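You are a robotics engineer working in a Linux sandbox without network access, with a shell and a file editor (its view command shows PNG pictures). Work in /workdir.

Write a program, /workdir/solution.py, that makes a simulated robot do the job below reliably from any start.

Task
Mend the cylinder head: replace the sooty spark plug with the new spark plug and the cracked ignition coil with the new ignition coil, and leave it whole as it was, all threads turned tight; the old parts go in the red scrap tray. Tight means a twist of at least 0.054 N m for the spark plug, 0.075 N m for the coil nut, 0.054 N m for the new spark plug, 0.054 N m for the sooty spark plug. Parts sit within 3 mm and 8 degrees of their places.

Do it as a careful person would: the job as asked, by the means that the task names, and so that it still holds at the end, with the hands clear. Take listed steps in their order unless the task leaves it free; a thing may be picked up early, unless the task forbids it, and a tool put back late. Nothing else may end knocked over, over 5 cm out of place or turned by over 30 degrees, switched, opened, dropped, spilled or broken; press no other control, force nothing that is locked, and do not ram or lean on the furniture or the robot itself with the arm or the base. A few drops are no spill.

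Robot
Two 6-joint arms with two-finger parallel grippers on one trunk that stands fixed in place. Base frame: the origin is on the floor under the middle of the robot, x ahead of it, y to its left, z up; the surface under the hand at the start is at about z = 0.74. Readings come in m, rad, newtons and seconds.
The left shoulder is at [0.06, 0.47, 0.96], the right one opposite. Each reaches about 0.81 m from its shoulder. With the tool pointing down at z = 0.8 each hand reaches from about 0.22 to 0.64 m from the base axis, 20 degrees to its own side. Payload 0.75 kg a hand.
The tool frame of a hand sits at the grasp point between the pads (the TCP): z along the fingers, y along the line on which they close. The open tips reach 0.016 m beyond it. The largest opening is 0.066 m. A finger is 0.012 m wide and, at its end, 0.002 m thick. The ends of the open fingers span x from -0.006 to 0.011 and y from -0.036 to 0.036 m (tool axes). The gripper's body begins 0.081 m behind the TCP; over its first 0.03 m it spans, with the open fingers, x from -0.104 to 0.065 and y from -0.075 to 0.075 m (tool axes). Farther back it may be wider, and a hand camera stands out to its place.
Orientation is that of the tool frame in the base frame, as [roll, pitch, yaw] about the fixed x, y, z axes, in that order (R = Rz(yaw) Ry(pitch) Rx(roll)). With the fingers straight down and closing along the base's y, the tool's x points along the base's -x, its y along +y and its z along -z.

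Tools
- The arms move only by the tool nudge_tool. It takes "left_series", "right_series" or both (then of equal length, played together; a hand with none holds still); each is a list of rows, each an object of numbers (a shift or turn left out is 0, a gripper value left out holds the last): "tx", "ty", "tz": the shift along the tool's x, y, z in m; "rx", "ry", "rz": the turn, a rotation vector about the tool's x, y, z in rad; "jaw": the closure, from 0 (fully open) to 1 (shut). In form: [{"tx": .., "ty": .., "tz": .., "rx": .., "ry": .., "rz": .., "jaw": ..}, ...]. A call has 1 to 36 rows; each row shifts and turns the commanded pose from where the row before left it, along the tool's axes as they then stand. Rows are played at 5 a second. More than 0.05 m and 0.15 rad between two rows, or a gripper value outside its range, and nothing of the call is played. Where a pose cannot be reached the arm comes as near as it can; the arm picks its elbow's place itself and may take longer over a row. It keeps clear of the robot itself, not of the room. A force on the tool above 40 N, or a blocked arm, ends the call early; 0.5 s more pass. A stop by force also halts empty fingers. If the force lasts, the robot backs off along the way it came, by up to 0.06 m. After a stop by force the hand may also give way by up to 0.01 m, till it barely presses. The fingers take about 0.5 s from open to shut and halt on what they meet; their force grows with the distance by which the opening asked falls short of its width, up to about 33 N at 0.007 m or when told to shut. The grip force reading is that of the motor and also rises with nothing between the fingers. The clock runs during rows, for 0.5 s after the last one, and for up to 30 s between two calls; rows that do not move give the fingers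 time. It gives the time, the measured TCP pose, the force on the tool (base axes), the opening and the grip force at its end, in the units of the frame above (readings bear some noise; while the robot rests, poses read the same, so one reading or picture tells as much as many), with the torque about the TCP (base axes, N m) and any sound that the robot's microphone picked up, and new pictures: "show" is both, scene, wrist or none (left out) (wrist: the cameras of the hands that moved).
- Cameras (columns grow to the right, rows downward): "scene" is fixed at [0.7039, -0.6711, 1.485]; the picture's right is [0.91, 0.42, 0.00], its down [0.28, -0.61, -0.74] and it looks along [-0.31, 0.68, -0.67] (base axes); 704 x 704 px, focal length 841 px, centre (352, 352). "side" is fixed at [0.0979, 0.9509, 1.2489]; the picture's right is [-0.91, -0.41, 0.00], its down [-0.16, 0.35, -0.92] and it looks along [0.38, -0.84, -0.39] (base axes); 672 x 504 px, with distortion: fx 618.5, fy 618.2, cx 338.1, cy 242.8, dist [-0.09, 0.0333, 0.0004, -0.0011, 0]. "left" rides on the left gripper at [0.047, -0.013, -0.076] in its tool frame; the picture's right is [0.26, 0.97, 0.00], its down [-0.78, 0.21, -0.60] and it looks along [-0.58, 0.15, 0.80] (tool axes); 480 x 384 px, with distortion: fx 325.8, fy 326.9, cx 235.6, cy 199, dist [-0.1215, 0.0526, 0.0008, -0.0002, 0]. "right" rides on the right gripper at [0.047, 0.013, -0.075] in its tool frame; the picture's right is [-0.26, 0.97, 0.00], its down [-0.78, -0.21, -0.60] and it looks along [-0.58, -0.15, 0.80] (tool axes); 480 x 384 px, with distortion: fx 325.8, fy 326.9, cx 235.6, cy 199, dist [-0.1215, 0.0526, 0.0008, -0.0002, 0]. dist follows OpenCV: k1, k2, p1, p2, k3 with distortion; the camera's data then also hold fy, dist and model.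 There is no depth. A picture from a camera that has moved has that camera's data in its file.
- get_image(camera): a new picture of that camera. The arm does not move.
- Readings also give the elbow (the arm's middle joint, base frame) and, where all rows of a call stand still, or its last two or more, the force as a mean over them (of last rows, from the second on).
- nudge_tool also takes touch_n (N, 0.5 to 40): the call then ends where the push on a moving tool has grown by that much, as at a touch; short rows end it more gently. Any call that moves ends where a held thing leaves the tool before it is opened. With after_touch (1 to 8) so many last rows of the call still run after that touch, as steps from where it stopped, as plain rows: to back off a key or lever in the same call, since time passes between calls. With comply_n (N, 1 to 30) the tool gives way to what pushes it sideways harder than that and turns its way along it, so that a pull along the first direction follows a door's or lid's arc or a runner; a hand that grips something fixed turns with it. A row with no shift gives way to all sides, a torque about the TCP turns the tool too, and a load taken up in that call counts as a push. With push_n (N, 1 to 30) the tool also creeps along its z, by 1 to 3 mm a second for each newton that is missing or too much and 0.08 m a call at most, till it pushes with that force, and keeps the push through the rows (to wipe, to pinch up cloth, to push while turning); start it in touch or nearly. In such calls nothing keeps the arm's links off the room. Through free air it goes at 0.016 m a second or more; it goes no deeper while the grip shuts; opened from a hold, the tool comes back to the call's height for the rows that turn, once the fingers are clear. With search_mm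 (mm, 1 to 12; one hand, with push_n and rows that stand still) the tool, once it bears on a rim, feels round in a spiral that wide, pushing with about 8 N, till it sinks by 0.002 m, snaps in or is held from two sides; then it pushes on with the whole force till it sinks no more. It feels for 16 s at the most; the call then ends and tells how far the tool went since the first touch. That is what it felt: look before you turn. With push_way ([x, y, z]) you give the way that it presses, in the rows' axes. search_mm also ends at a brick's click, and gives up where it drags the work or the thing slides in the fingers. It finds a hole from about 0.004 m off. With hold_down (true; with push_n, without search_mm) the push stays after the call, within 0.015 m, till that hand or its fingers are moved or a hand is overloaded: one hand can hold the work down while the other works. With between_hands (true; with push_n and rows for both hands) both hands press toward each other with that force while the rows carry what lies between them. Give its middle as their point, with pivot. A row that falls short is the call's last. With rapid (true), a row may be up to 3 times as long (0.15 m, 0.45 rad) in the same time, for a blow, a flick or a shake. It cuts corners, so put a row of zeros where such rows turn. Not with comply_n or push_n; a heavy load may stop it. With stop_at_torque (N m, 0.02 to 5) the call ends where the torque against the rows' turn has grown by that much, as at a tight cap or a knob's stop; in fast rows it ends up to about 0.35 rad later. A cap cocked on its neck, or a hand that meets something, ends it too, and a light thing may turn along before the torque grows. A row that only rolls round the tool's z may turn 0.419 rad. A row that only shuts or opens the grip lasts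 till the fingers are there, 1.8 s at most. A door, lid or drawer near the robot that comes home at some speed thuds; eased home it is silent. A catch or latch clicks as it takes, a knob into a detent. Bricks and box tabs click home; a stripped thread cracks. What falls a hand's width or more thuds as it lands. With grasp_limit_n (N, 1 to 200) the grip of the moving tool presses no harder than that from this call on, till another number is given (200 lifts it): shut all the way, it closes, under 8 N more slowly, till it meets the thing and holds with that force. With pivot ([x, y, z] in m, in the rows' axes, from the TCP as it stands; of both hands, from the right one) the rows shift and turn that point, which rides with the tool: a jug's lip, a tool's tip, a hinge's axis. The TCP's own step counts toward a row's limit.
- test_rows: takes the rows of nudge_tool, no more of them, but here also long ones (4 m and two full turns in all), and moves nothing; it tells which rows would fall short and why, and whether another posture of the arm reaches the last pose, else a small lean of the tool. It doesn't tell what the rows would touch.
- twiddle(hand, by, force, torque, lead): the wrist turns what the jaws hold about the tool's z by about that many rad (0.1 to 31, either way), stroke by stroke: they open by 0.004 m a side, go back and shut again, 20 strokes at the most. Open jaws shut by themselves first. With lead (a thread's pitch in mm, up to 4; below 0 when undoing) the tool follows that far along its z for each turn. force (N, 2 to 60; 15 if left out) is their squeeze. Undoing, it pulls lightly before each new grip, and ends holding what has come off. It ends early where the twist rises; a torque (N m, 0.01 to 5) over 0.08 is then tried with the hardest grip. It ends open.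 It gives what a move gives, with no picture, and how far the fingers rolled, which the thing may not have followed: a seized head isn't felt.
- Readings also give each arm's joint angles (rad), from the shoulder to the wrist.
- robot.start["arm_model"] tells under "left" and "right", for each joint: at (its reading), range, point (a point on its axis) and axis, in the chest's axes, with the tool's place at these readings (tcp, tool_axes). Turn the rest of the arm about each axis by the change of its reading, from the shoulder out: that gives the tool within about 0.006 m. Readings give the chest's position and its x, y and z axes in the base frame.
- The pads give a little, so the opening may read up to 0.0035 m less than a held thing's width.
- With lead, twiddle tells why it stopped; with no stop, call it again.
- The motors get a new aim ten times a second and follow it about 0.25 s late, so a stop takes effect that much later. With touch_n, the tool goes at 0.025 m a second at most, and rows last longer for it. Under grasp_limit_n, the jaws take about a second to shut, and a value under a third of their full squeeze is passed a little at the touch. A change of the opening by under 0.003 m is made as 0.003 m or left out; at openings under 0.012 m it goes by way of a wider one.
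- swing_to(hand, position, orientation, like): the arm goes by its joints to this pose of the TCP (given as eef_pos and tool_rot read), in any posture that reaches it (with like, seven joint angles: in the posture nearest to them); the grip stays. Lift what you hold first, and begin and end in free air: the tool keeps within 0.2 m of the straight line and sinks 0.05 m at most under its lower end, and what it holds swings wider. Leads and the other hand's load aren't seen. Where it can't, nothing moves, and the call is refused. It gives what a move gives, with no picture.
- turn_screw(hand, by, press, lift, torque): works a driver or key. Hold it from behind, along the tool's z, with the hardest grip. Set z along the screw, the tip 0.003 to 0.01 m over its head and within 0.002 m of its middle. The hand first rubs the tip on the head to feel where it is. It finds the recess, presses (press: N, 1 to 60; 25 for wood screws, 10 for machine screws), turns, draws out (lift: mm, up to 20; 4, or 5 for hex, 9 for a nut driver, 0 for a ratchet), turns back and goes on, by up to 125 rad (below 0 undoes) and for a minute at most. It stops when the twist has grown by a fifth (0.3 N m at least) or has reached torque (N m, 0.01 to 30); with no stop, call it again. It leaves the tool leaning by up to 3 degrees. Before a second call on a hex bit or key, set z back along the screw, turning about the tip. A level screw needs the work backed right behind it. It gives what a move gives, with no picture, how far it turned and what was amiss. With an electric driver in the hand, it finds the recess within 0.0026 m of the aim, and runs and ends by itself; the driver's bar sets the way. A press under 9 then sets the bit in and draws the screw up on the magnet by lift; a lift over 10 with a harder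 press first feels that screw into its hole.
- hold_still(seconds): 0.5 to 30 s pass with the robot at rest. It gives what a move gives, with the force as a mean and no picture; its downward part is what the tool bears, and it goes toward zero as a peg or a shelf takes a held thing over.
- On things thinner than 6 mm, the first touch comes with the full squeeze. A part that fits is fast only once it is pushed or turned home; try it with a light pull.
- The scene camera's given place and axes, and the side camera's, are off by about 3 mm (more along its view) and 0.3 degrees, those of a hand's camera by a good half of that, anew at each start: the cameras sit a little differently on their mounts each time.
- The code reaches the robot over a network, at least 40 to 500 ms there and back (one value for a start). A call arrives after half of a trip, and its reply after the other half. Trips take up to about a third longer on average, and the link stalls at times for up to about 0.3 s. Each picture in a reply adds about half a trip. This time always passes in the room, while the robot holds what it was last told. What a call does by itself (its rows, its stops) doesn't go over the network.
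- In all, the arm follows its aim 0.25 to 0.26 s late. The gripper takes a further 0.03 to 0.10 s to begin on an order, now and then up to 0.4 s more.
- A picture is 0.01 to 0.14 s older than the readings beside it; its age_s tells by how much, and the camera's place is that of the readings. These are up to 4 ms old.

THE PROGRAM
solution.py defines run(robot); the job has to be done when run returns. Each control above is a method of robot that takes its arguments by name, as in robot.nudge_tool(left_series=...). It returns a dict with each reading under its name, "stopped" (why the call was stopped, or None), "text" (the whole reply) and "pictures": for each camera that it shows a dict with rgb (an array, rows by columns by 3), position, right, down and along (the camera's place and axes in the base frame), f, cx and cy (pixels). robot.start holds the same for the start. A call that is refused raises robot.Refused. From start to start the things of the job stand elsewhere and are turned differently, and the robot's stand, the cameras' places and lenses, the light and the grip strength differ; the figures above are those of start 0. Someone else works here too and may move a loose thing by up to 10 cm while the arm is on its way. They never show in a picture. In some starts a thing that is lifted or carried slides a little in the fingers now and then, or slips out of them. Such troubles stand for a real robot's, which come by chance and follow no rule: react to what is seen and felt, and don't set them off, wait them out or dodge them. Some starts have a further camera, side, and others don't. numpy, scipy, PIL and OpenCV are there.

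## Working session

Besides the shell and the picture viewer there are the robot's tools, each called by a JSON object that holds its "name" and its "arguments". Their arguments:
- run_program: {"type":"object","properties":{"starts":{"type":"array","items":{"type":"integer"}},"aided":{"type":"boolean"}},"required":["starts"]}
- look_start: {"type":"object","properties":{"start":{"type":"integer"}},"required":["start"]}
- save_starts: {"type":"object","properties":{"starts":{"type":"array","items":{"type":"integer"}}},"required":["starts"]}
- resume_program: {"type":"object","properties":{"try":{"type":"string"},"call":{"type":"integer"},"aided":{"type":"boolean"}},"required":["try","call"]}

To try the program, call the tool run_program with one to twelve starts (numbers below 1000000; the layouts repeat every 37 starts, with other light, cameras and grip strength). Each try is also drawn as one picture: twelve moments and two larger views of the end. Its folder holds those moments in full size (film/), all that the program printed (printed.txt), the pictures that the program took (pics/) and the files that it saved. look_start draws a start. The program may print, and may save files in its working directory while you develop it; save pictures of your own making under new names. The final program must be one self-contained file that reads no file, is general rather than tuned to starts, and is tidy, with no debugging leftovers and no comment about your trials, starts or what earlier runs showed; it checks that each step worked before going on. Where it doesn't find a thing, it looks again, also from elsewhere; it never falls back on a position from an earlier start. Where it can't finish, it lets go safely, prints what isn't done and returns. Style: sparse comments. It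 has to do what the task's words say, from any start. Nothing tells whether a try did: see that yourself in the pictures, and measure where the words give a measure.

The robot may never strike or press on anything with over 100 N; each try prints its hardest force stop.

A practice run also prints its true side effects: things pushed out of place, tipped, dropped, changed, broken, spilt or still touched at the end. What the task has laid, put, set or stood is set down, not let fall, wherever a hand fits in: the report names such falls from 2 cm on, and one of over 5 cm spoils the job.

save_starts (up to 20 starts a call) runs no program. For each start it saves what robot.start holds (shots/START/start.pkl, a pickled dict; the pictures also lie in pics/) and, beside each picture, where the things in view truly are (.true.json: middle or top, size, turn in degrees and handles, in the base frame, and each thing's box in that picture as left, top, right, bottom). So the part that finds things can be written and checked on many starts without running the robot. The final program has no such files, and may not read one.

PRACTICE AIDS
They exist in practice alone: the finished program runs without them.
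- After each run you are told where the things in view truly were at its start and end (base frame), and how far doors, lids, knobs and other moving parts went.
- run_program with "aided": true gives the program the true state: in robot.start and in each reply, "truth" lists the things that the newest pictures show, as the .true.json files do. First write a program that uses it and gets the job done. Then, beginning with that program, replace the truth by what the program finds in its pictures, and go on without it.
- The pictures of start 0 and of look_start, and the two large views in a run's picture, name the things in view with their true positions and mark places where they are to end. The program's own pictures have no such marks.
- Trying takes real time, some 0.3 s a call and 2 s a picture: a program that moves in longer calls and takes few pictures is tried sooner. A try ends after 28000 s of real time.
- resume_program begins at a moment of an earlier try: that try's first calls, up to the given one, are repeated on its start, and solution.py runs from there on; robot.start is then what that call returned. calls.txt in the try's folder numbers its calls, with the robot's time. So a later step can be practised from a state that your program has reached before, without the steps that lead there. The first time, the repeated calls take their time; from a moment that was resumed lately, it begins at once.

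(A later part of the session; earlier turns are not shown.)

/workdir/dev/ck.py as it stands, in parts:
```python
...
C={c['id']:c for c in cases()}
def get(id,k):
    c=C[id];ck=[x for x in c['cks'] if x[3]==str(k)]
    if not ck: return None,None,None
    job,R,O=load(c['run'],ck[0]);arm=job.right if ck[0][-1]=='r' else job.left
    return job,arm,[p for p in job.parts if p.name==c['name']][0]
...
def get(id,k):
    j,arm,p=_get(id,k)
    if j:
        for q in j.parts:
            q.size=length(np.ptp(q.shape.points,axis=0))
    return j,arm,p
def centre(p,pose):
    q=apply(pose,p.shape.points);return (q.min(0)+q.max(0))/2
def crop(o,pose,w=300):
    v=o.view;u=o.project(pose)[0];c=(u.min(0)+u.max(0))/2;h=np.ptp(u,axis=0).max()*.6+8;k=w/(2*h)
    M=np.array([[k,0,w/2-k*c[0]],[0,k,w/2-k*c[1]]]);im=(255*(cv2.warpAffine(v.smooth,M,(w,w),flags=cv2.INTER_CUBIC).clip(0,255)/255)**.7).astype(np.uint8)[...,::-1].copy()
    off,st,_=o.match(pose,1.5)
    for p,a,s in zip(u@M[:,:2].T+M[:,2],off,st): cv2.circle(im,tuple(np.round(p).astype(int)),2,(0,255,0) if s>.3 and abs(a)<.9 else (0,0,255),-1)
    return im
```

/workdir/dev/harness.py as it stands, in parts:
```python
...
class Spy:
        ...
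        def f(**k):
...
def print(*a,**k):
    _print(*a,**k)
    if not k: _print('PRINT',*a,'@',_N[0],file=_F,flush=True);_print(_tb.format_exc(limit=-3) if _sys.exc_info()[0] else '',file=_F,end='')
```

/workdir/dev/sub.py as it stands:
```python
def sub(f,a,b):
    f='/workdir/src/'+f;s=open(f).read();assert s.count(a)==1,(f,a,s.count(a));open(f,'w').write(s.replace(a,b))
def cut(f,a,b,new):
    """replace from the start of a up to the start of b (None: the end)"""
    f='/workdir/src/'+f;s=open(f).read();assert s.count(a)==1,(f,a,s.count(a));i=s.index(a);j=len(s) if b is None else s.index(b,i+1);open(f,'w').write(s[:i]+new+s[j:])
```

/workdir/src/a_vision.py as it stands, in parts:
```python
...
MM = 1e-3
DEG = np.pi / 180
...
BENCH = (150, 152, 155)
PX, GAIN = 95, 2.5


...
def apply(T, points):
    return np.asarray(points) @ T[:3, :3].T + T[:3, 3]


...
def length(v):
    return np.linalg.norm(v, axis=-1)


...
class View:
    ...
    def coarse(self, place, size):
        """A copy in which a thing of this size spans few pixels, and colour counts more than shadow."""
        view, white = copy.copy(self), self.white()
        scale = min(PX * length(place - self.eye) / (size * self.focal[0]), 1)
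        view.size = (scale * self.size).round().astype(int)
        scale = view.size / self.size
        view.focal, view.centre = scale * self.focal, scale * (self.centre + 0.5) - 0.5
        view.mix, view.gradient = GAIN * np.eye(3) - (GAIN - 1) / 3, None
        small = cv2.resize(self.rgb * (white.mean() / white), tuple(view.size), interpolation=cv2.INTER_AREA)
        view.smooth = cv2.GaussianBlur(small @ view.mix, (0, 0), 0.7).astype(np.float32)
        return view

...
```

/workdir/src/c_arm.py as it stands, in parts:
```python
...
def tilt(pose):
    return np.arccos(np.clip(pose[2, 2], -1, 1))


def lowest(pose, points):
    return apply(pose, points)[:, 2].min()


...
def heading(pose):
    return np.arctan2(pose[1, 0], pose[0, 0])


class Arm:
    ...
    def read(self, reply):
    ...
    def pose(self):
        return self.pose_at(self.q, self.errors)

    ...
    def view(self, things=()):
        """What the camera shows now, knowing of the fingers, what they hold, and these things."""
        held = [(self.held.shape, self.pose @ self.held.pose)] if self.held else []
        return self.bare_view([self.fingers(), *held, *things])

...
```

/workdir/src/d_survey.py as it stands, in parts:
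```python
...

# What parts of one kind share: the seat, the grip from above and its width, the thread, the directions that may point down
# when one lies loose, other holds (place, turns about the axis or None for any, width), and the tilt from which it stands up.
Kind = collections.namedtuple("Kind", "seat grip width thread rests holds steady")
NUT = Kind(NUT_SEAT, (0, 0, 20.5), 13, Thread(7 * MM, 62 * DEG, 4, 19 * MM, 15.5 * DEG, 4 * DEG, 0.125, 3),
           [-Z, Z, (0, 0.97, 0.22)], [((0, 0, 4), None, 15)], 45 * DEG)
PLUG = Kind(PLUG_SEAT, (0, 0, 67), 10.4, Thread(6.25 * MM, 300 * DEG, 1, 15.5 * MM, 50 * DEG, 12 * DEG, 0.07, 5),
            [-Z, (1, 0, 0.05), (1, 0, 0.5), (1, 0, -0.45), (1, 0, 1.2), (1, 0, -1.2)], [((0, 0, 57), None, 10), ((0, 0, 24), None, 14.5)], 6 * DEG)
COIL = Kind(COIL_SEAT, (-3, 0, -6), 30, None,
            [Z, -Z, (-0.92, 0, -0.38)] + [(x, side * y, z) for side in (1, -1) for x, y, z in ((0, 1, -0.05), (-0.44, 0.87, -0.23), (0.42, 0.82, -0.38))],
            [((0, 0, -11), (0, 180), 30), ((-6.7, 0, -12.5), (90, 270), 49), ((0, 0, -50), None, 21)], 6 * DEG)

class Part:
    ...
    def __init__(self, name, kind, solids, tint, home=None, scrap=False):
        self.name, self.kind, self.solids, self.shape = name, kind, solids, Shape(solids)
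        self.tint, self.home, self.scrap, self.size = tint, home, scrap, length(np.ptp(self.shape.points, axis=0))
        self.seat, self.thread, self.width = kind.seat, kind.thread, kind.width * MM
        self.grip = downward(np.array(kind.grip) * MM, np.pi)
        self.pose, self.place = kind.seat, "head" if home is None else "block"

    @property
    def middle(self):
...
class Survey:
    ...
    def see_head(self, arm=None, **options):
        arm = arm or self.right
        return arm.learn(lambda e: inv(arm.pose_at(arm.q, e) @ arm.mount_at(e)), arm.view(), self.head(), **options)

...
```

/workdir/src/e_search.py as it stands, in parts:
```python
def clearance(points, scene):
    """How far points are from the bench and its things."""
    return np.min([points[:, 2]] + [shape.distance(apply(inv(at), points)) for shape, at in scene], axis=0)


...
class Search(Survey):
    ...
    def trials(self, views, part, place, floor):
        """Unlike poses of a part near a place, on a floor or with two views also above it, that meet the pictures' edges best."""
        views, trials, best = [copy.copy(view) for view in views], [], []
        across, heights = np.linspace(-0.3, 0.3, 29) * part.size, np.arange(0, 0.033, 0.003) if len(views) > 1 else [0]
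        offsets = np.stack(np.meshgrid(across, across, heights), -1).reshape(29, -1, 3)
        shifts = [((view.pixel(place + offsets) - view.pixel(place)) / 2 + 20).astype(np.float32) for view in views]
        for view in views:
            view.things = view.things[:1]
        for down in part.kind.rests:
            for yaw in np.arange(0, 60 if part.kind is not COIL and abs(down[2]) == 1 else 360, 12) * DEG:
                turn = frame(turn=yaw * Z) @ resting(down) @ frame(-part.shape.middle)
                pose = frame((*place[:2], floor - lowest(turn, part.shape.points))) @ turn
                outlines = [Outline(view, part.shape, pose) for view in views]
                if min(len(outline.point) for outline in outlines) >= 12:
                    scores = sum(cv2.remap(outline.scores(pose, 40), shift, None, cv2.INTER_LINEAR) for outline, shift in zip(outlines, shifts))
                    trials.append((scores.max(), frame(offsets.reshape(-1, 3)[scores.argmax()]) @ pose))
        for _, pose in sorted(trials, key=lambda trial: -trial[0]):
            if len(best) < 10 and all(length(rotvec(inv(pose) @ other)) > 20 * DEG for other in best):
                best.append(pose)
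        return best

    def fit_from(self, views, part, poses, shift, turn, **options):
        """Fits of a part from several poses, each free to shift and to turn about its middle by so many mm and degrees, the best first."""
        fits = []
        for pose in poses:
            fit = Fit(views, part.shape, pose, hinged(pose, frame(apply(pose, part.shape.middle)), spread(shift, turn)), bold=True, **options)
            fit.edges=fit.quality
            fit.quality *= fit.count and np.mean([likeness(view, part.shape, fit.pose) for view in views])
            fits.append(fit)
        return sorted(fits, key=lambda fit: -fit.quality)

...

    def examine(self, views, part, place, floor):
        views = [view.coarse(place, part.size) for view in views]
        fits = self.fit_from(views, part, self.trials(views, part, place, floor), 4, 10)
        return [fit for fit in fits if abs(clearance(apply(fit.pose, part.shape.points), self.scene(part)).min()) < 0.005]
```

```bash
cd /workdir; cat dev/harness.py dev/xd.py dev/drop.py dev/ck.py dev/e2.py dev/s2.py dev/sub.py
```

```text
import pickle as _pk, os as _os, time as _tm, traceback as _tb, sys as _sys
np.set_printoptions(precision=1, suppress=True, linewidth=200)
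_LOG=[]; _N=[0]; _F=open('trace.txt','a'); _PIC=[]; _O=[None]; _LAST={}; _Q=[0]
def T(*a): print(*a,file=_F,flush=True)
def mm(T_): return np.r_[T_[:3,3]/MM]
def _tl(T_): return np.array([T_[0,2],T_[1,2],T_[2,2]])/DEG
def _truth(r):
    out=[]
    if _O[0] is None: return out
    for t in r.get('truth',[]):
        if 'centre' not in t or t['name'] in('spark plug','ignition coil'): continue
        c=(np.array(t['centre'])-_O[0])/MM
        if t['name']=='coil nut' and abs(c[2]-146)<2 and min(abs(c[1]-60),abs(c[1]-142))<2: continue
        k=''.join(w[0] for w in t['name'].split()).upper();v=f"{c[0]:.0f},{c[1]:.0f},{c[2]:.0f} y{t['yaw']:.0f} t{t['tilt']}"
        if _LAST.get(k)!=v: out.append(f'{k}<{v}>')
        _LAST[k]=v
    return out
class Spy:
    def __init__(s,robot): s._r=robot; s.start=robot.start; s.Refused=robot.Refused
    def __getattr__(s,n):
        def f(**k):
            _N[0]+=1
            r=getattr(s._r,n)(**k); _LOG.append((_N[0],n,k,r))
            extra=[l[:90] for l in r['text'].split('\n') if l and not l.startswith(('time_s','left_','right_','chest','right joints','left joints','stops so','head pan','taken','picture'))]
            sd='left' if 'left_series' in k or 'left' in k.values() else 'right'
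            fr=_sys._getframe();who=[]
            while fr:
                if isinstance(fr.f_locals.get('self'),Job): who.append(fr.f_code.co_name)
                fr=fr.f_back
            kk=' '.join(f'{len(b)}r' if 'series' in a else f'{a[:5]}={b}' for a,b in k.items() if b is not False and a not in('show','hand','camera'))
            if 'time_s' in r: T(f"#{_N[0]} {r['time_s']:.0f}s {sd[0].upper()} {who[0] if who else ''} {n[:2] if n!='nudge_tool' else ''} {kk} g{r[sd+'_finger_gap']*1e3:.1f} F{np.round(r.get(sd+'_mean force',r[sd+'_wrist_force'])).astype(int)} T{r[sd+'_ft_torque'][2]}"+(f" z{r[sd+'_eef_pos'][2]*1e3-740:.1f} r{r[sd+'_joint angles'][6]:.2f}" if any('rz' in w and len(w)==1 for w in k.get(sd+'_series',[])) else ''),*extra,*_truth(r))
            else: T(f'#{_N[0]} pic',*_truth(r))
            return r
        return f
def _overlay(view,fit,pose=None):
    pose=fit.pose if pose is None else pose
    k=2;im=(255*(cv2.resize(view.rgb[...,::-1],None,fx=k,fy=k,interpolation=cv2.INTER_CUBIC)/255.)**0.7).astype(np.uint8)
    key=view.rgb[::40,::40].tobytes()
    if _PIC and _PIC[0]==key: im=_PIC[1]
    o=fit.outline;off,st,_=o.match(pose,1.5)
    for u,a,s in zip(o.project(pose)[0],off,st):
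        cv2.circle(im,tuple(np.round(((u+0.5)*k-0.5)*16).astype(int)),14,(0,255,0) if s>0.3 and abs(a)<0.9 else (0,0,255),-1,cv2.LINE_AA,4)
    _PIC[:]=[key,im];_os.makedirs('ov',exist_ok=True);cv2.imwrite(f'ov/{_N[0]:03d}.jpg',im)
_fi=Fit.__init__
def _fit(s,view,shape,prior,cov,*a,**k):
    _fi(s,view,shape,prior,cov,*a,**k)
    if s.count and not _Q[0]:
        if s.quality>0.3 or not k.get('search'): _overlay(view,s)
        T(f'    fit{len(shape.planes)} n{s.count} q{s.quality:.2f} d',twist(inv(prior)@s.pose)/([MM]*3+[DEG]*3))
Fit.__init__=_fit
_mv=Arm.move
def _move(s,*g,**k):
    ok=_mv(s,*g,**k);T('    at',mm(s.pose),'miss',mm(s.pose)-mm(g[-1]),f'{length(rotvec(s.pose@inv(g[-1])))/DEG:.1f}');return ok
Arm.move=_move
_sh=Arm.see_held
def _held(s,*a):
    b=s.held.pose;_sh(s,*a);T('    in hand',mm(s.held.pose),_tl(s.held.pose)[:2],'by',twist(inv(b)@s.held.pose)/([MM]*3+[DEG]*3),'seen' if s.held.pose is not b else 'UNSEEN')
Arm.see_held=_held
_lo=Arm.lower
def _lower(s,*a,**k):
    v=_lo(s,*a,**k);T('    lowered',None if v is None else round(v/MM,1));return v
Arm.lower=_lower
_tr=Arm.trim
def _trim(s,g,**k):
    n=_N[0];_tr(s,g,**k);h=frame(k.get('ahead',0)*Z);T('    trim',_N[0]-n,'miss',mm(s.pose@h)-mm(g@h),f'{length(rotvec(s.pose@inv(g)))/DEG:.1f}','band',s.band[:,0]*1e3,s.band[:,1])
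Arm.trim=_trim
_fp=Arm.footprint
def _foot(s,*a):
    p,sh=_fp(s,*a);T('    footprint',mm(p),f'{heading(p)/DEG:.0f} {sh:.2f}');return p,sh
Arm.footprint=_foot
class _P(_pk.Pickler):
    def persistent_id(s,o): return 'robot' if isinstance(o,Spy) else o.__name__ if isinstance(o,type) and globals().get(o.__name__) is o and o.__name__ in('Job','Arm','Part','Shape','Thread','Kind','Grasp') else 'NUT' if o is NUT else 'PLUG' if o is PLUG else 'COIL' if o is COIL else None
def checkpoint(job,name):
    _P(open(f'ck_{name}.pkl','wb')).dump((_N[0],_O[0],job));T('CHECKPOINT',name,_N[0])
def begin(robot,ck=None):
    robot=Spy(robot)
    if ck is None:
        h=[t for t in robot.start.get('truth',[]) if t['name']=='cylinder head']
        _O[0]=np.array(h[0]['centre'])-[.022,.082,.074] if h else None
        T(*_truth(robot.start));_pk.dump(robot.start,open('start.pkl','wb'))
        return Job(robot)
    class U(_pk.Unpickler):
        def persistent_load(s,i): return robot if i=='robot' else globals()[i]
    _N[0],_O[0],job=U(open('/workdir/runs/'+ck,'rb')).load()
    return job
def end():
    if _sys.exc_info()[0]: T(_tb.format_exc())
    _pk.dump(_LOG,open('log.pkl','wb'))
_ho=Survey.height_of
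def _height(s,part,*a):
    _Q[0]+=1;v=_ho(s,part,*a);_Q[0]-=1;T('    height_of',part.name,None if v is None else round(v/MM,1));return v
Survey.height_of=_height
_sp=Search.spot
def _spot(s,arm,part,near,radius):
    _Q[0]+=1;t=_tm.process_time();v=_sp(s,arm,part,near,radius);_Q[0]-=1
    for f in v[:2]:
        if f.count: _overlay(f.outline.view,f,inv(arm.camera)@f.pose)
    T('    spot',part.name,near/MM,f'{_tm.process_time()-t:.1f}s',*[f"[{apply(f.pose,part.shape.middle)/MM} t{tilt(f.pose)/DEG:.0f} q{f.quality:.2f} n{f.count}]" for f in v]);return v
Search.spot=_spot
_ac=Search.accept
def _accept(s,part,pose,*a):
    _ac(s,part,pose,*a);T('    accept',part.name,part.place,part.middle/MM,f't{tilt(part.pose)/DEG:.0f} h{heading(part.pose)/DEG:.0f}')
Search.accept=_accept
_pl=Handling.plan
def _plan(s,arm,part):
    t=_tm.process_time();g=_pl(s,arm,part);T('    plan',arm.side,part.name,f'{_tm.process_time()-t:.1f}s',None if g is None else (mm(g.pose),_tl(part.pose@g.pose),g.width));return g
Handling.plan=_plan
_print=print
def print(*a,**k):
    _print(*a,**k)
    if not k: _print('PRINT',*a,'@',_N[0],file=_F,flush=True);_print(_tb.format_exc(limit=-3) if _sys.exc_info()[0] else '',file=_F,end='')
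DROP={}
_send=Arm.send
def _dsend(s,rows,aim,**o):
    part=s.held
    if part and DROP.get(part.name) is not None:
        for k,row in enumerate(rows[:30]):
            DROP[part.name]-=length(np.array([row.get(t,0) for t in('tx','ty','tz')]))
            if DROP[part.name]<0:
                DROP[part.name]=None;rows=[dict(r) for r in rows[:k+2]];rows[k].update(s.opening(s.gap+0.012))
                aim=s.aim;P=s.forward(aim)[0]
                for r in rows: P=P@frame([r.get(t,0) for t in('tx','ty','tz')],[r.get(t,0) for t in('rx','ry','rz')]);aim=s.inverse(P,aim)
                rows+=[{},{},s.opening(0)];T('DROPPING',part.name,mm(s.pose_at(aim,s.errors)@part.pose));break
    return _send(s,rows,aim,**o)
Arm.send=_dsend
def true_of(reply,part):
    for t in reply.get('truth',[]):
        if t['name']==part.name and 'centre' in t:
            c=np.array(t['centre'])-_O[0]
            if not(part.name=='coil nut' and abs(c[2]-.146)<.002 and min(abs(c[1]-.06),abs(c[1]-.142))<.002): return c,t
    return None,None
def run(robot):
    job=begin(robot);rb=job.right.robot
    rng=np.random.default_rng(int(rb.start['pictures']['scene']['rgb'].sum()))
    steps=[(job.remove,p) for p in(job.nut,job.old_coil,job.old_plug)]+[(job.install,p) for p in(job.new_plug,job.new_coil,job.nut)]
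    first=rng.random()<.5
    try:
        for look in (job.find_head, job.survey_head, job.find_block, job.ready_left, job.find_tray): look()
        for name,(step,part) in zip('abcdef',steps):
            if name=='f' and first: break
            DROP[part.name]=None if name=='a' and not first else rng.uniform(.04,.36 if part.scrap else .3)
            for again in range(3):
                try: step(part);break
                except Trouble as e:
                    T('TROUBLE',e)
                    try:
                        for arm in(job.left,job.right): arm.back_off()
                        if job.right.held or job.left.held: raise Trouble('still held')
                        part.place='lost';last=part.middle*[1,1,0]+.3*Z;last-=first_hit(last,-Z,job.scene())*Z
                        c=None;k=0
                        for arm,pose in itertools.islice(job.vantages(last,.36),2):
                            job.look_from(arm,pose);checkpoint(job,f'{name}{again}_{k}{arm.side[0]}');k+=1
                            if true_of(arm.reply,part)[0] is not None: c,t=true_of(arm.reply,part)
                        if c is None: c,t=true_of(rb.get_image(camera='scene'),part)
                        T('LANDED',name,part.name,'from',last/MM,'at',None if c is None else c/MM,t)
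                        if c is None or c[2]<-.01: break
                        for arm,pose in itertools.islice(job.vantages(c,.19,.25,.31),2):
                            job.look_from(arm,pose);checkpoint(job,f'{name}{again}_{k}{arm.side[0]}');k+=1
                        if part.scrap and length(c[:2])<.012 and c[2]>.07 and t['tilt']<15:
                            job.look_from(job.right,raised(job.on_seat(part)@part.grip,.05));job.see_head();checkpoint(job,f'{name}{again}_sr')
                            part.place='head';part.pose=raised(part.seat,.006);DROP[part.name]=rng.uniform(.09,.3)
                        else: break
                    except Trouble as e: T('TROUBLE2',e);break
            if job.right.held or job.left.held: break
        job.leave()
    finally: end()
DROP={}
_send=Arm.send
def _dsend(s,rows,aim,**o):
    part=s.held
    if part and DROP.get(part.name) is not None:
        for k,row in enumerate(rows[:30]):
            DROP[part.name]-=length(np.array([row.get(t,0) for t in('tx','ty','tz')]))
            if DROP[part.name]<0:
                DROP[part.name]=None;rows=[dict(r) for r in rows[:k+2]];rows[k].update(s.opening(s.gap+0.012))
                aim=s.aim;P=s.forward(aim)[0]
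                for r in rows: P=P@frame([r.get(t,0) for t in('tx','ty','tz')],[r.get(t,0) for t in('rx','ry','rz')]);aim=s.inverse(P,aim)
                rows+=[{},{},s.opening(0)];T('DROPPING',part.name,mm(s.pose_at(aim,s.errors)@part.pose));break
    return _send(s,rows,aim,**o)
Arm.send=_dsend
def true_of(reply,part):
    for t in reply.get('truth',[]):
        if t['name']==part.name and 'centre' in t:
            c=np.array(t['centre'])-_O[0]
            if not(part.name=='coil nut' and abs(c[2]-.146)<.002 and min(abs(c[1]-.06),abs(c[1]-.142))<.002): return c,t
    return None,None
exec(open('/workdir/dev/rp.py').read())
import re,ast
def cases(run='018'):
    out=[]
    for d in sorted(glob.glob(f'/workdir/runs/{run}_*')):
        seen={}
        for l in open(d+'/trace.txt'):
            m=re.match(r'LANDED (\w) (.*) from \[(.*?)\] at \[(.*?)\] (\{.*)',l)
            if m:
                k=seen[m[1]]=seen.get(m[1],-1)+1;t=ast.literal_eval(m[5])
                cks=sorted(os.path.basename(f)[3:-4] for f in glob.glob(f'{d}/ck_{m[1]}{k}_*.pkl'))
                out.append(dict(run=os.path.basename(d),id=f'{d[-3:]}{m[1]}{k}',name=m[2],last=np.array(m[3].split(),float)*MM,c=np.array(m[4].split(),float)*MM,tilt=t['tilt'],yaw=t['yaw'],size=t['size'],cks=cks))
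    return out
C={c['id']:c for c in cases()}
def get(id,k):
    c=C[id];ck=[x for x in c['cks'] if x[3]==str(k)]
    if not ck: return None,None,None
    job,R,O=load(c['run'],ck[0]);arm=job.right if ck[0][-1]=='r' else job.left
    return job,arm,[p for p in job.parts if p.name==c['name']][0]
def sheet(ims,nc,w):
    ims=[cv2.resize(i,(w,int(w*.8)),interpolation=cv2.INTER_AREA) for i in ims]
    while len(ims)%nc: ims.append(0*ims[0])
    cv2.imwrite('/workdir/dev/m.png',np.vstack([np.hstack(ims[i:i+nc]) for i in range(0,len(ims),nc)]))
def tag(im,t): cv2.putText(im,t,(6,34),0,1.2,(0,255,255),3);return im
_get=get
def get(id,k):
    j,arm,p=_get(id,k)
    if j:
        for q in j.parts:
            q.size=length(np.ptp(q.shape.points,axis=0))
    return j,arm,p
def centre(p,pose):
    q=apply(pose,p.shape.points);return (q.min(0)+q.max(0))/2
def crop(o,pose,w=300):
    v=o.view;u=o.project(pose)[0];c=(u.min(0)+u.max(0))/2;h=np.ptp(u,axis=0).max()*.6+8;k=w/(2*h)
    M=np.array([[k,0,w/2-k*c[0]],[0,k,w/2-k*c[1]]]);im=(255*(cv2.warpAffine(v.smooth,M,(w,w),flags=cv2.INTER_CUBIC).clip(0,255)/255)**.7).astype(np.uint8)[...,::-1].copy()
    off,st,_=o.match(pose,1.5)
    for p,a,s in zip(u@M[:,:2].T+M[:,2],off,st): cv2.circle(im,tuple(np.round(p).astype(int)),2,(0,255,0) if s>.3 and abs(a)<.9 else (0,0,255),-1)
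    return im
exec(open('/workdir/dev/ck.py').read())
from multiprocessing import Pool
exec(os.environ.get('SET',''))
def one(id):
    c=C[id];s=f"{id} {c['name'][:3]}{c['name'][-4:]} t{c['tilt']}:";best=None;t=time.process_time()
    for k in (0,1) if 'F' in MODE else ():
        j,arm,p=get(id,k)
        if j is None: s+=' | -';continue
        v=j.sightings(arm.view(j.scene(p)),p,c['last'])
        e=[length(x[1]-c['c'])/MM for x in v];good=[i for i in range(len(v)) if e[i]<25]
        s+=' | '+(f"e{e[good[0]]:.0f} q{v[good[0]][0]:.2f}" if good else 'none')+''.join(f' F{v[i][0]:.2f}' for i in range(len(v)) if i not in good and v[i][0]>.4)
        if good and best is None: best=v[good[0]][1:]
    G=[get(id,k) for k in(2,3)];G=[g for g in G if g[0]]
    if G and 'C' in MODE:
        j,_,p=G[0];views=[a.view(jj.scene(pp)) for jj,a,pp in G]
        if best is None: best=(c['c']+[.006,-.006,0],.0682 if c['c'][2]>.07 else .028 if id=='304e0' else 0)
        F=j.examine(views,p,*best);f=F[0] if F else None
        if f and f.count:
            s+=f" || e{length(centre(p,f.pose)-c['c'])/MM:.0f} t{tilt(f.pose)/DEG:.0f} low{lowest(f.pose,p.shape.points)/MM:.1f} q{f.quality:.2f}/{f.edges:.2f} n{f.count}"+''.join([f" next {g.quality:.2f}/{g.edges:.2f} e{length(centre(p,g.pose)-c['c'])/MM:.0f} t{tilt(g.pose)/DEG:.0f}" for g in F if length(g.pose[:3,2]-f.pose[:3,2])>.4][:1])
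            im=np.hstack([crop(o,f.pose) for o in (f.outlines*2)[:2]]);cv2.putText(im,id,(3,16),0,.6,(0,255,255),2);cv2.imwrite(f'/tmp/e2_{id}.png',im)
    return s+f' {time.process_time()-t:.0f}s'
MODE=os.environ.get('M','FC')
def station(c): return c['tilt']<15 and c['c'][2]>.03 and 'nut' not in c['name'] and c['id']!='308c0'
ids=[i for i in sorted(C,key=lambda i:(C[i]['name'],i)) if not station(C[i]) and (len(sys.argv)<2 or any(re.search(a,i) for a in sys.argv[1:]))]
with Pool(2) as P:
    for s in P.imap(one,ids): print(s,flush=True)
import sys,cv2,numpy as np
nc=int(sys.argv[1]);ims=[cv2.imread(f'/tmp/e2_{a}.png') for a in sys.argv[2:]]
while len(ims)%nc: ims.append(0*ims[0])
cv2.imwrite('/workdir/dev/m.png',np.vstack([np.hstack(ims[i:i+nc]) for i in range(0,len(ims),nc)]))
def sub(f,a,b):
    f='/workdir/src/'+f;s=open(f).read();assert s.count(a)==1,(f,a,s.count(a));open(f,'w').write(s.replace(a,b))
def cut(f,a,b,new):
    """replace from the start of a up to the start of b (None: the end)"""
    f='/workdir/src/'+f;s=open(f).read();assert s.count(a)==1,(f,a,s.count(a));i=s.index(a);j=len(s) if b is None else s.index(b,i+1);open(f,'w').write(s[:i]+new+s[j:])
```

```bash
cd /workdir; cat dev/dry.py dev/dry_rec.py dev/dr.sh dev/rec.sh dev/rp.py dev/st.py dev/geo.py dev/x.py; ls runs; cp dev/sol017.py solution.py
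```

```text
"""kinematic dry run of solution.py with a dummy robot (catches typos)"""
import sys,os,pickle,numpy as np
D='/tmp/dry/'+sys.argv[1];os.makedirs(D,exist_ok=True);os.chdir(D);open('trace.txt','w')
G={'__name__':'sol'};exec(compile(open('/workdir/solution.py').read(),'solution.py','exec'),G);globals().update({k:v for k,v in G.items() if k[0]!='_' and k!='print'})
import json,glob
n=int(sys.argv[1]);start=pickle.load(open(f'/workdir/shots/{n}/start.pkl','rb'))
start['truth']=json.load(open(glob.glob(f'/workdir/shots/{n}/pics/*scene*.true.json')[0]))['things']
O=np.array([t for t in start['truth'] if t['name']=='cylinder head'][0]['centre'])-[.022,.082,.074]
B=[t for f in glob.glob(f'/workdir/shots/{n}/pics/*.true.json') for t in json.load(open(f))['things'] if t['name']=='spares block'];B=B[0] if B else dict(centre=O+[0,-.2,0],yaw=-90);BP=frame((*(B['centre']-O)[:2],0),(B['yaw']+90)*DEG*Z)
class R:
    class Refused(Exception): pass
    def __init__(s):
        s.start=start;s.r=dict(start,text='',stopped=None);s.k={h:Arm(s,h) for h in('left','right')};s.q={h:a.q for h,a in s.k.items()}
    def get_image(s,camera): return dict(pictures=start['pictures'],text='')
    def nudge_tool(s,rapid=False,**k):
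        r=dict(s.r);r['right_mean force']=r['left_mean force']=[0,0,0]
        for h,a in s.k.items():
            rows=k.get(h+'_series')
            if rows is None: continue
            assert 1<=len(rows)<=36,len(rows)
            P=a.forward(s.q[h])[0]
            for w in rows:
                t=np.array([w.get(x,0) for x in('tx','ty','tz','rx','ry','rz')]);m=3 if rapid else 1
                assert length(t[:3])<=.05*m and (length(t[3:])<=.15*m or not t[:5].any() and abs(t[5])<=.419),t
                P=P@frame(t[:3],t[3:]);q=a.inverse(P,s.q[h]);assert q is not None,'reach';s.q[h]=q;r['time_s']+=.2
                if 'jaw' in w: r[h+'_finger_gap']=max(.066*(1-w['jaw']),getattr(s,'w',.013))
            r['time_s']+=.8;r[h+'_eef_pos']=P[:3,3];r[h+'_tool_rot']=Rotation.from_matrix(P[:3,:3]).as_euler('xyz');r[h+'_joint angles']=np.insert(s.q[h],2,0)
        s.r=r;return r
rb=R()
Arm.play=lambda s,q:np.full(6,1e-6)
def fit(s,view,shape,prior,cov,*a,**k): s.pose,s.cov,s.quality,s.count=prior,cov,.9,999
Fit.__init__=fit
def fh(s): s.left.go(downward((0.3,0.46,1.08),-0.3),pace=0.04,swing=True);s.right.go(downward((0.36,-0.42,1.05)),swing=True);s.right.go(downward((0.34,-0.14,1.05)));s.right.base=frame(-O)
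Job.find_head=fh
Arm.footprint=lambda s,m,d,half,h,known=None:(known if known is not None else BP if half[1]<.08 else frame((-.043,.362,0)),.9)
Arm.grips=lambda s,w:True
Job.misgrip=lambda s,p:0
lo=Arm.lower;Arm.lower=lambda s,g,**k:(s.go(g),0)[1]
def press(s,f): s.reply=dict(s.reply,text='snap');return True
Arm.press=press
lf=Job.lifts
def lifts(s):
    if sys._getframe(1).f_code.co_name=='start_thread': return False
    return lf(s)
Job.lifts=lifts
Arm.torque=lambda s:.2
Survey.height_of=lambda s,*a:0
if len(sys.argv)>2: exec(open(sys.argv[2]).read())
run(rb);print('time',rb.r['time_s'])
# exec'd inside dry.py: recovery planning with a fake world
import time,copy
rng=np.random.default_rng(n+int(os.environ.get('SEED',0)))
def settle(part,pose,floor=0):
    if tilt(pose)<(50 if part.kind is NUT else 8)*DEG: down=-Z
    else:
        d=-pose[2,:3]
        if part.kind is PLUG: down=unit(d*[1,1,0])
        elif part.kind is NUT: down=unit(unit(d*[1,1,0])+.22*Z) if tilt(pose)<135*DEG else Z
        else: down=max((unit(np.array(r,float)) for r in part.kind.rests),key=lambda r:r@d)
    w=pose[:3,:3]@down;ax=np.cross(w,-Z);turn=frame(turn=unit(ax)*np.arccos(np.clip(-w[2],-1,1)))@frame(turn=pose[:3,:3])
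    P=frame(apply(pose,part.shape.middle))@turn@frame(-part.shape.middle)
    return raised(P,floor-apply(P,part.shape.points)[:,2].min())
STORY=[]
def locate(s,part):
    if part.kind is PLUG and not part.scrap and length(part.pose[:2,3]-s.in_block(part)[:2,3])<.01 and tilt(part.pose)<.1: part.place='block';STORY.append('block');return
    s.accept(part,settle(part,part.pose));STORY.append(f't{tilt(part.pose)/DEG:.0f}')
    pl,part.place=part.place,'lost'
    for d in ((.36,),(.19,.25,.31)):
        v=next(s.vantages(part.middle,*d),None)
        if v is None: STORY.append(f'NOVANT{d[0]}')
        else: s.look_from(*v)
    part.place=pl
Search.locate=locate
Search.refit=lambda s,a,p:True
pk=Handling.pick
def pick(s,arm,part,g): STORY.append(arm.side[0].upper());return pk(s,arm,part,g)
Handling.pick=pick
def run(robot):
    job=begin(robot)
    for look in (job.find_head, job.survey_head, job.find_block, job.ready_left, job.find_tray): look()
    for trial in range(int(os.environ.get('N',5))):
        k=int(os.environ.get('P',trial%5));part=job.parts[k]
        for p in job.parts: p.place='lost'
        for p in (job.new_plug,job.new_coil)[max(k-2,0):]: p.place='block'
        for a in (job.left,job.right): a.held=None
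        while True:
            pose=frame((rng.uniform(-.17,.1),rng.uniform(-.2,.28) if part.scrap else rng.uniform(-.3,.05),0),rng.uniform(0,7)*Z)@resting(part.kind.rests[rng.integers(len(part.kind.rests))])@frame(-part.shape.middle)
            pose=raised(pose,-apply(pose,part.shape.points)[:,2].min());pts=apply(pose,part.shape.points)
            if job.to_base(pts)[:,0].min()>.2 and min(sh.distance(apply(inv(at),pts)).min() for sh,at in job.scene())>.003: break
        gap=min(sh.distance(apply(inv(at),pts)).min() for sh,at in job.scene()[:3])
        part.pose=pose;STORY[:]=[];t=time.process_time();t0=rb.r['time_s']
        try:
            job.recover(part)
            if not part.scrap: job.pick(job.right,part,Grasp(part.grip,part.width));job.right.held=None
            res='ok'
        except Trouble as e:
            import traceback;res=(str([(f.name,f.lineno) for f in traceback.extract_tb(e.__traceback__) if f.name=='travel']) if 'reach' in str(e) else '')+'FAIL '+str(e)[-32:]+' '+'>'.join(f.name for f in traceback.extract_tb(e.__traceback__)[1:])[-60:]
        print(n,part.name[:9],job.to_base(apply(pose,part.shape.middle))[:2].round(2).tolist(),f'gap{gap*1e3:.0f}',*STORY,res,f'cpu{time.process_time()-t:.0f} sim{rb.r["time_s"]-t0:.0f}')
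#!/bin/sh
cd /workdir; export OMP_NUM_THREADS=1 OPENBLAS_NUM_THREADS=1
printf '%s\n' "$@" | xargs -P2 -I{} sh -c 'echo "== {} $(python3 dev/dry.py {} $X 2>/tmp/dry_err{} | cut -c1-90 | uniq -c | head -5 | tr "\n" ";") $(tail -1 /tmp/dry_err{})"'
#!/bin/sh
cd /workdir; export OMP_NUM_THREADS=1 OPENBLAS_NUM_THREADS=1
printf '%s\n' "$@" | xargs -P2 -I{} sh -c 'python3 dev/dry.py {} /workdir/dev/dry_rec.py 2>/tmp/dry_err{} | grep -v ^time; tail -3 /tmp/dry_err{}'
exec(open('/workdir/dev/lib.py').read())
import time,glob,os
class Replay:
    """returns the logged replies in order"""
    class Refused(Exception): pass
    def __init__(s,run,first=0):
        s.L={l[0]:l for l in pickle.load(open(f'/workdir/runs/{run}/log.pkl','rb'))};s.n=first
        n=run.split('start')[1].split('_')[0];p=f'/workdir/runs/{run}/start.pkl'
        s.start=pickle.load(open(p if os.path.exists(p) else f'/workdir/shots/{n}/start.pkl','rb'))
    def __getattr__(s,n):
        def f(**k): s.n+=1;assert s.L[s.n][1]==n,(s.n,n);return s.L[s.n][3]
        return f
def load(run,ck):
    R=Replay.__new__(Replay);R.L={l[0]:l for l in pickle.load(open(f'/workdir/runs/{run}/log.pkl','rb'))}
    class U(pickle.Unpickler):
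        def persistent_load(s,i): return R if i=='robot' else globals()[i]
    R.n,O,job=U(open(f'/workdir/runs/{run}/ck_{ck}.pkl','rb')).load();return job,R,O
def draw(view,fits,k=2):
    im=(255*(cv2.resize(view.rgb[...,::-1],None,fx=k,fy=k,interpolation=cv2.INTER_CUBIC)/255.)**0.7).astype(np.uint8)
    for o,pose in fits:
        off,st,_=o.match(pose,1.5)
        for u,a,s in zip(o.project(pose)[0],off,st):
            cv2.circle(im,tuple(np.round(((u+0.5)*k-0.5)*16).astype(int)),14,(0,255,0) if s>0.3 and abs(a)<0.9 else (0,0,255),-1,cv2.LINE_AA,4)
    return im
import sys,re,glob,numpy as np
for d in sorted(glob.glob(f'/workdir/runs/{sys.argv[1]}_*')):
    t=open(d+'/trace.txt').read();print('==',d.split('/')[-1],' '.join(f'{a}:{b}' for a,b in re.findall(r'CHECKPOINT (\w+) (\d+)',t)),'| survey',*re.findall(r'survey_head.*\n.*\n +fit\d+ n\d+ q([\d.]+)',t))
    tr=re.findall(r'trim (\d) miss \[(.*?)\] ([\d.]+)',t)
    if not tr: continue
    n=np.array([int(x[0]) for x in tr]);m=np.array([[float(v) for v in x[1].split()] for x in tr])
    q=np.array([float(x) for x in re.findall(r'fit[56]\d n\d+ q([\d.]+)',t)])
    print(' trims',np.bincount(n,minlength=7),'miss',np.abs(m).max(0),'tilt',max(float(x[2]) for x in tr),'headq<.5:',(q<.5).sum(),'/',len(q),'| lowered',*re.findall(r'lowered (.*)',t),'| h',*re.findall(r'height_of .* (\S+)',t))
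    H=re.findall(r'in hand .* by \[(.*?)\] (\w+)',t)
    print(' held',*['U' if s=='UNSEEN' else '%.0f/%.0f'%(np.linalg.norm(np.array(v.split(),float)[:3]),np.linalg.norm(np.array(v.split(),float)[3:])) for v,s in H],'| foot',*re.findall(r'footprint .* ([\d.]+)\n',t))
    print(' seat',*[x for x in re.findall(r'feel_seat .* T(-?[\d.]+)',t) if float(x)>.05],'| push',*[a.split()[-1]+('*' if 'snap' in b else '') for a,b in re.findall(r'push_coil .* F\[(.*?)\](.*)',t)])
exec(open('/workdir/dev/lib.py').read())
import json,glob,time
def world(n):
    j=Job(Fake(n));th=[t for f in glob.glob(f'/workdir/shots/{n}/pics/*.true.json') for t in json.load(open(f))['things']]
    O=np.array([t for t in th if t['name']=='cylinder head'][0]['centre'])-[.022,.082,.074]
    B=[t for t in th if t['name']=='spares block'];B=B[0] if B else dict(centre=O+[0,-.2,0],yaw=-90)
    j.block=frame((*(B['centre']-O)[:2],0),(B['yaw']+90)*DEG*Z);j.tray=frame((-.043,.362,0));j.base=j.left.base=j.right.base=frame(-O)
    for p in j.parts[:3]: p.place='lost'
    return j
def lie(j,part,x,y,rest,yaw):
    pose=frame(j.from_base(x,y,0)*[1,1,0],yaw*DEG*Z)@resting(part.kind.rests[rest])@frame(-part.shape.middle)
    part.pose=raised(pose,-apply(pose,part.shape.points)[:,2].min());part.place='bench'
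def settle(part,pose,floor=0):
    if tilt(pose)<(50 if part.kind is NUT else 8)*DEG: down=-Z
    else:
        d=-pose[2,:3]
        if part.kind is PLUG: down=unit(d*[1,1,0])
        elif part.kind is NUT: down=unit(unit(d*[1,1,0])+.22*Z) if tilt(pose)<135*DEG else Z
        else: down=max((unit(np.array(r,float)) for r in part.kind.rests),key=lambda r:r@d)
    w=pose[:3,:3]@down;ax=np.cross(w,-Z);turn=frame(turn=unit(ax)*np.arccos(np.clip(-w[2],-1,1)))@frame(turn=pose[:3,:3])
    P=frame(apply(pose,part.shape.middle))@turn@frame(-part.shape.middle)
    return raised(P,floor-apply(P,part.shape.points)[:,2].min())
def why(j,a,part,g,sc):
    pose, hand = part.pose @ g.pose, hand_points(g.width + SPARE);hover=backed(pose,.03)
    def p(G):
        q=a.solve(G,Arm.USUAL);return 'none' if q is None else 'q4' if q[4]<=.25 else 'q3' if abs(q[3])>=1.7 else 'q5' if abs(q[5])>=2.85 else ''
    if part.shape.distance(apply(g.pose, hand_points(g.width + 0.003))).min() <= 0: return 'self'
    if not is_clear(pose,hand,[]): return 'floor'
    if not is_clear(pose,hand,[(part.shape,part.pose)]): return 'part'
    if not all(is_clear(backed(pose, way), hand, [(part.shape, part.pose)] + sc) for way in (0, 0.01, 0.02, 0.03)): return 'scene'
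    for n,G in (('p',pose),('h',hover),('r',raised(hover,.1))):
        if p(G): return n+':'+p(G)
    return 'OK' if j.can_take(a,part,g,sc) else 'rise'
def run(robot):
    job=begin(robot)
    steps = [(job.remove, part) for part in (job.nut, job.old_coil, job.old_plug)]
    steps += [(job.install, part) for part in (job.new_plug, job.new_coil, job.nut)]
    try:
        try:
            for look in (job.find_head, job.survey_head, job.find_block, job.ready_left, job.find_tray):
                look()
            for name,step in zip('abcdef',steps):
                checkpoint(job,name);job.insist(*step)
            checkpoint(job,'g');print('Done')
        except Trouble as trouble:
            print('Stopped',trouble)
        job.leave()
    finally: end()
003_start0
004_start24
005_start25
006_start1
006_start10
006_start11
006_start22
006_start5
006_start7
007_start25
008_start25
009_start25
010_start25
011_start10
011_start23
011_start25
011_start8
012_start1
012_start10
012_start23
012_start8
013_start23
013_start8
014_start10
014_start18
014_start2
014_start23
014_start26
014_start35
015_start100
015_start101
015_start102
015_start103
015_start104
015_start105
015_start106
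015_start107
015_start108
015_start109
015_start110
015_start111
017_start200
017_start201
017_start202
017_start203
017_start204
017_start205
017_start206
017_start207
017_start208
017_start209
017_start210
017_start211
018_start300
018_start301
018_start302
018_start303
018_start304
018_start305
018_start306
018_start307
018_start308
018_start309
018_start310
018_start311
```

```bash
cd /workdir; cat > /tmp/ed.py <<'EOF'
exec(open('/workdir/dev/sub.py').read())
sub('a_vision.py','PX, GAIN = 95, 2.5\n','')
sub('a_vision.py','min(PX * length','min(95 * length')
sub('a_vision.py','GAIN * np.eye(3) - (GAIN - 1) / 3','2.5 * np.eye(3) - 0.5')
sub('d_survey.py','''# What parts of one kind share: the seat, the grip from above and its width, the thread, the directions that may point down
# when one lies loose, other holds (place, turns about the axis or None for any, width), and the tilt from which it stands up.
Kind = collections.namedtuple("Kind", "seat grip width thread rests holds steady")''',
'''# What parts of one kind share: the seat, the grip from above and its width, the thread, the directions that point down when one
# lies flat or leans on something, other holds (place, turns about the axis or None for any, width), and the tilt from which it stands up.
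Kind = collections.namedtuple("Kind", "seat grip width thread rests slants holds steady")''')
sub('d_survey.py','[-Z, Z, (0, 0.97, 0.22)], [((0, 0, 4)','[-Z, Z, (0, 0.97, 0.22)], [], [((0, 0, 4)')
sub('d_survey.py','[-Z, (1, 0, 0.05), (1, 0, 0.5), (1, 0, -0.45), (1, 0, 1.2), (1, 0, -1.2)], ','[-Z, (1, 0, 0.05)], [(1, 0, z) for z in (0.5, -0.45, 1.2, -1.2)], ')
sub('d_survey.py','''(0.42, 0.82, -0.38))],
            [((0, 0, -11)''','''(0.42, 0.82, -0.38))],
            [], [((0, 0, -11)''')
sub('d_survey.py','''        self.pose, self.place = kind.seat, "head" if home is None else "block"
''','''        self.pose, self.place = kind.seat, "head" if home is None else "block"
        self.hole, self.foot = home, self.shape.points[:, 2].min() * Z
''')
sub('e_search.py','for down in part.kind.rests:','for down in part.kind.rests + part.kind.slants:')
sub('e_search.py','            fit.edges=fit.quality\n','')
cut('e_search.py','    def examine(',None,'''    def stations(self, part):
        """Where a part may stand in a hole or on a peg."""
        return {"head": part.seat} if part.hole is None else {"head": part.seat, "block": self.block @ part.hole}

    def station_of(self, part, pose):
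        for place, station in self.stations(part).items():
            shift = apply(pose, part.foot) - apply(station, part.foot)
            if tilt(pose) < 16 * DEG and length(shift[:2]) < 0.007 and -0.005 < shift[2] < 0.02:
                return place
        return None

    def examine(self, views, part, place, floor):
        """Fits of a part that stands at a station or rests on something near a place, the best first."""
        views, scene = [view.coarse(place, part.size) for view in views], self.scene(part)
        fits = self.fit_from(views, part, self.trials(views, part, place, floor), 4, 10)
        return [fit for fit in fits if self.station_of(part, fit.pose) or abs(clearance(apply(fit.pose, part.shape.points), scene).min()) < 0.005]
''')
EOF
python3 /tmp/ed.py
cat > dev/e3.py <<'EOF'
exec(open('/workdir/dev/ck.py').read())
from multiprocessing import Pool
exec(os.environ.get('SET',''))
def one(id):
    c=C[id];s=f"{id} {c['name'][:3]}{c['name'][-4:]} t{c['tilt']} y{c['yaw']:.0f} {(c['c']/MM).round()}:";t=time.process_time()
    G=[get(id,k) for k in(2,3)];G=[g for g in G if g[0]]
    if not G: return s
    j,_,p=G[-1]
    pl,st=min(j.stations(p).items(),key=lambda e:length(e[1][:2,3]-c['c'][:2]))
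    if pl=='head':
        for jj,a,pp in G: jj.see_head(a,least=.55)
    views=[a.view(jj.scene(pp)) for jj,a,pp in G]
    F=j.examine(views,p,apply(st,p.shape.middle),lowest(st,p.shape.points));f=F[0] if F else None
    if f and f.count:
        s+=f" {pl} {j.station_of(p,f.pose)} e{((centre(p,f.pose)-c['c'])/MM).round(1)} t{tilt(f.pose)/DEG:.0f} h{heading(f.pose)/DEG:.0f} foot{((apply(f.pose,p.foot)-apply(st,p.foot))/MM).round(1)} q{f.quality:.2f} n{f.count}"+''.join([f" next {g.quality:.2f} t{tilt(g.pose)/DEG:.0f}" for g in F if length(g.pose[:3,2]-f.pose[:3,2])>.2][:1])
        im=np.hstack([crop(o,f.pose) for o in (f.outlines*2)[:2]]);cv2.putText(im,id,(3,16),0,.6,(0,255,255),2);cv2.imwrite(f'/tmp/e2_{id}.png',im)
    return s+f' {time.process_time()-t:.0f}s'
def station(c): return c['tilt']<15 and c['c'][2]>.03 and 'nut' not in c['name'] and c['id']!='308c0'
ids=[i for i in sorted(C,key=lambda i:(C[i]['name'],i)) if station(C[i]) and (len(sys.argv)<2 or any(re.search(a,i) for a in sys.argv[1:]))]
with Pool(2) as P:
    for s in P.imap(one,ids): print(s,flush=True)
EOF
python3 - <<'EOF'
s=open('/workdir/dev/ck.py').read()
s=s.replace("            q.size=length(np.ptp(q.shape.points,axis=0))\n","            q.size=length(np.ptp(q.shape.points,axis=0));q.hole=q.home;q.foot=q.shape.points[:,2].min()*Z\n")
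open('/workdir/dev/ck.py','w').write(s)
s=open('/workdir/dev/e2.py').read()
s=s.replace("/{f.edges:.2f}","").replace("/{g.edges:.2f}","")
open('/workdir/dev/e2.py','w').write(s)
EOF
cat dev/lib.py; export OMP_NUM_THREADS=1 OPENBLAS_NUM_THREADS=1; time python3 dev/e3.py
```

```text
import pickle,sys
exec(''.join(open('/workdir/src/'+f).read() for f in sorted(__import__('os').listdir('/workdir/src')) if f.endswith('.py')))
np.set_printoptions(precision=3,suppress=True,linewidth=200)
class Fake:
    def __init__(s,n): s.start=pickle.load(open(f'/workdir/shots/{n}/start.pkl','rb'))
300b0 cracoil t0 y-90 [ -5.  -3. 132.]: head head e[ 0.1 -0.7 -0.3] t1 h-145 foot[1.  0.  0.8] q0.92 n202 next 0.24 t72 11s
305b0 cracoil t0 y-90 [ -5.  -2. 132.]: head head e[-0.2 -1.3 -0.3] t1 h-145 foot[0.8 0.3 0.8] q0.94 n202 next 0.48 t174 10s
309b0 cracoil t0 y-90 [ -5.  -3. 132.]: head head e[-0.3 -0.7 -0.1] t1 h-145 foot[0.7 0.1 1. ] q0.92 n202 next 0.39 t73 10s
309b1 cracoil t4 y-89 [ -4.  -2. 140.]: head head e[ 1.1 -0.  -0.3] t3 h-144 foot[-0.3 -0.   8.7] q0.93 n220 next 0.33 t73 11s
310b0 cracoil t0 y-91 [ -5.  -2. 132.]: head head e[-0.2 -1.1 -0.4] t1 h-146 foot[0.8 0.5 0.7] q0.93 n203 next 0.31 t91 11s
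301e0 newcoil t0 y-83 [  35. -158.   38.]: block block e[-0.1 -1.7  0.6] t1 h-138 foot[ 0.2 -0.7  0.5] q0.88 n204 next 0.27 t70 10s
305e0 newcoil t11 y-82 [-119. -190.   39.]: block block e[-2.7 -0.6  1.7] t8 h-137 foot[-0.3 -2.7  2.3] q0.63 n211 next 0.24 t59 9s
309e0 newcoil t0 y-64 [  61. -257.   38.]: block block e[-0.1 -2.  -0.8] t2 h-119 foot[ 1.6 -0.1  0.1] q0.91 n206 next 0.32 t78 9s
300d0 newplug t0 y-76 [ -12. -187.   41.]: block block e[1.1 0.5 0.8] t2 h37 foot[-1.2  0.6  0.5] q0.67 n105 6s
302d0 newplug t9 y-78 [  34. -186.   41.]: block block e[-2.2 -0.6  0.1] t1 h14 foot[-0.8 -0.3  0.1] q0.32 n109 next 0.26 t107 6s
303d0 newplug t8 y-123 [  87. -156.   41.]: 6s
310d0 newplug t7 y-55 [  37. -140.   41.]: block None e[19.3 -5.1 -2.8] t141 h-144 foot[ -0.7 -18.6  61.2] q0.05 n90 next 0.03 t145 6s
304c0 sooplug t0 y42 [  0.   0. 100.]: head head e[ 0.3 -0.1  0.7] t0 h47 foot[0.2 0.  6.9] q0.64 n126 next 0.15 t41 7s
306c0 sooplug t0 y53 [  0.   0. 100.]: head head e[ 0.2 -0.   0.9] t0 h1 foot[ 0.  -0.   7.1] q0.73 n127 next 0.16 t134 7s
real	1m3.284s
user	1m58.483s
sys	0m2.125s
```

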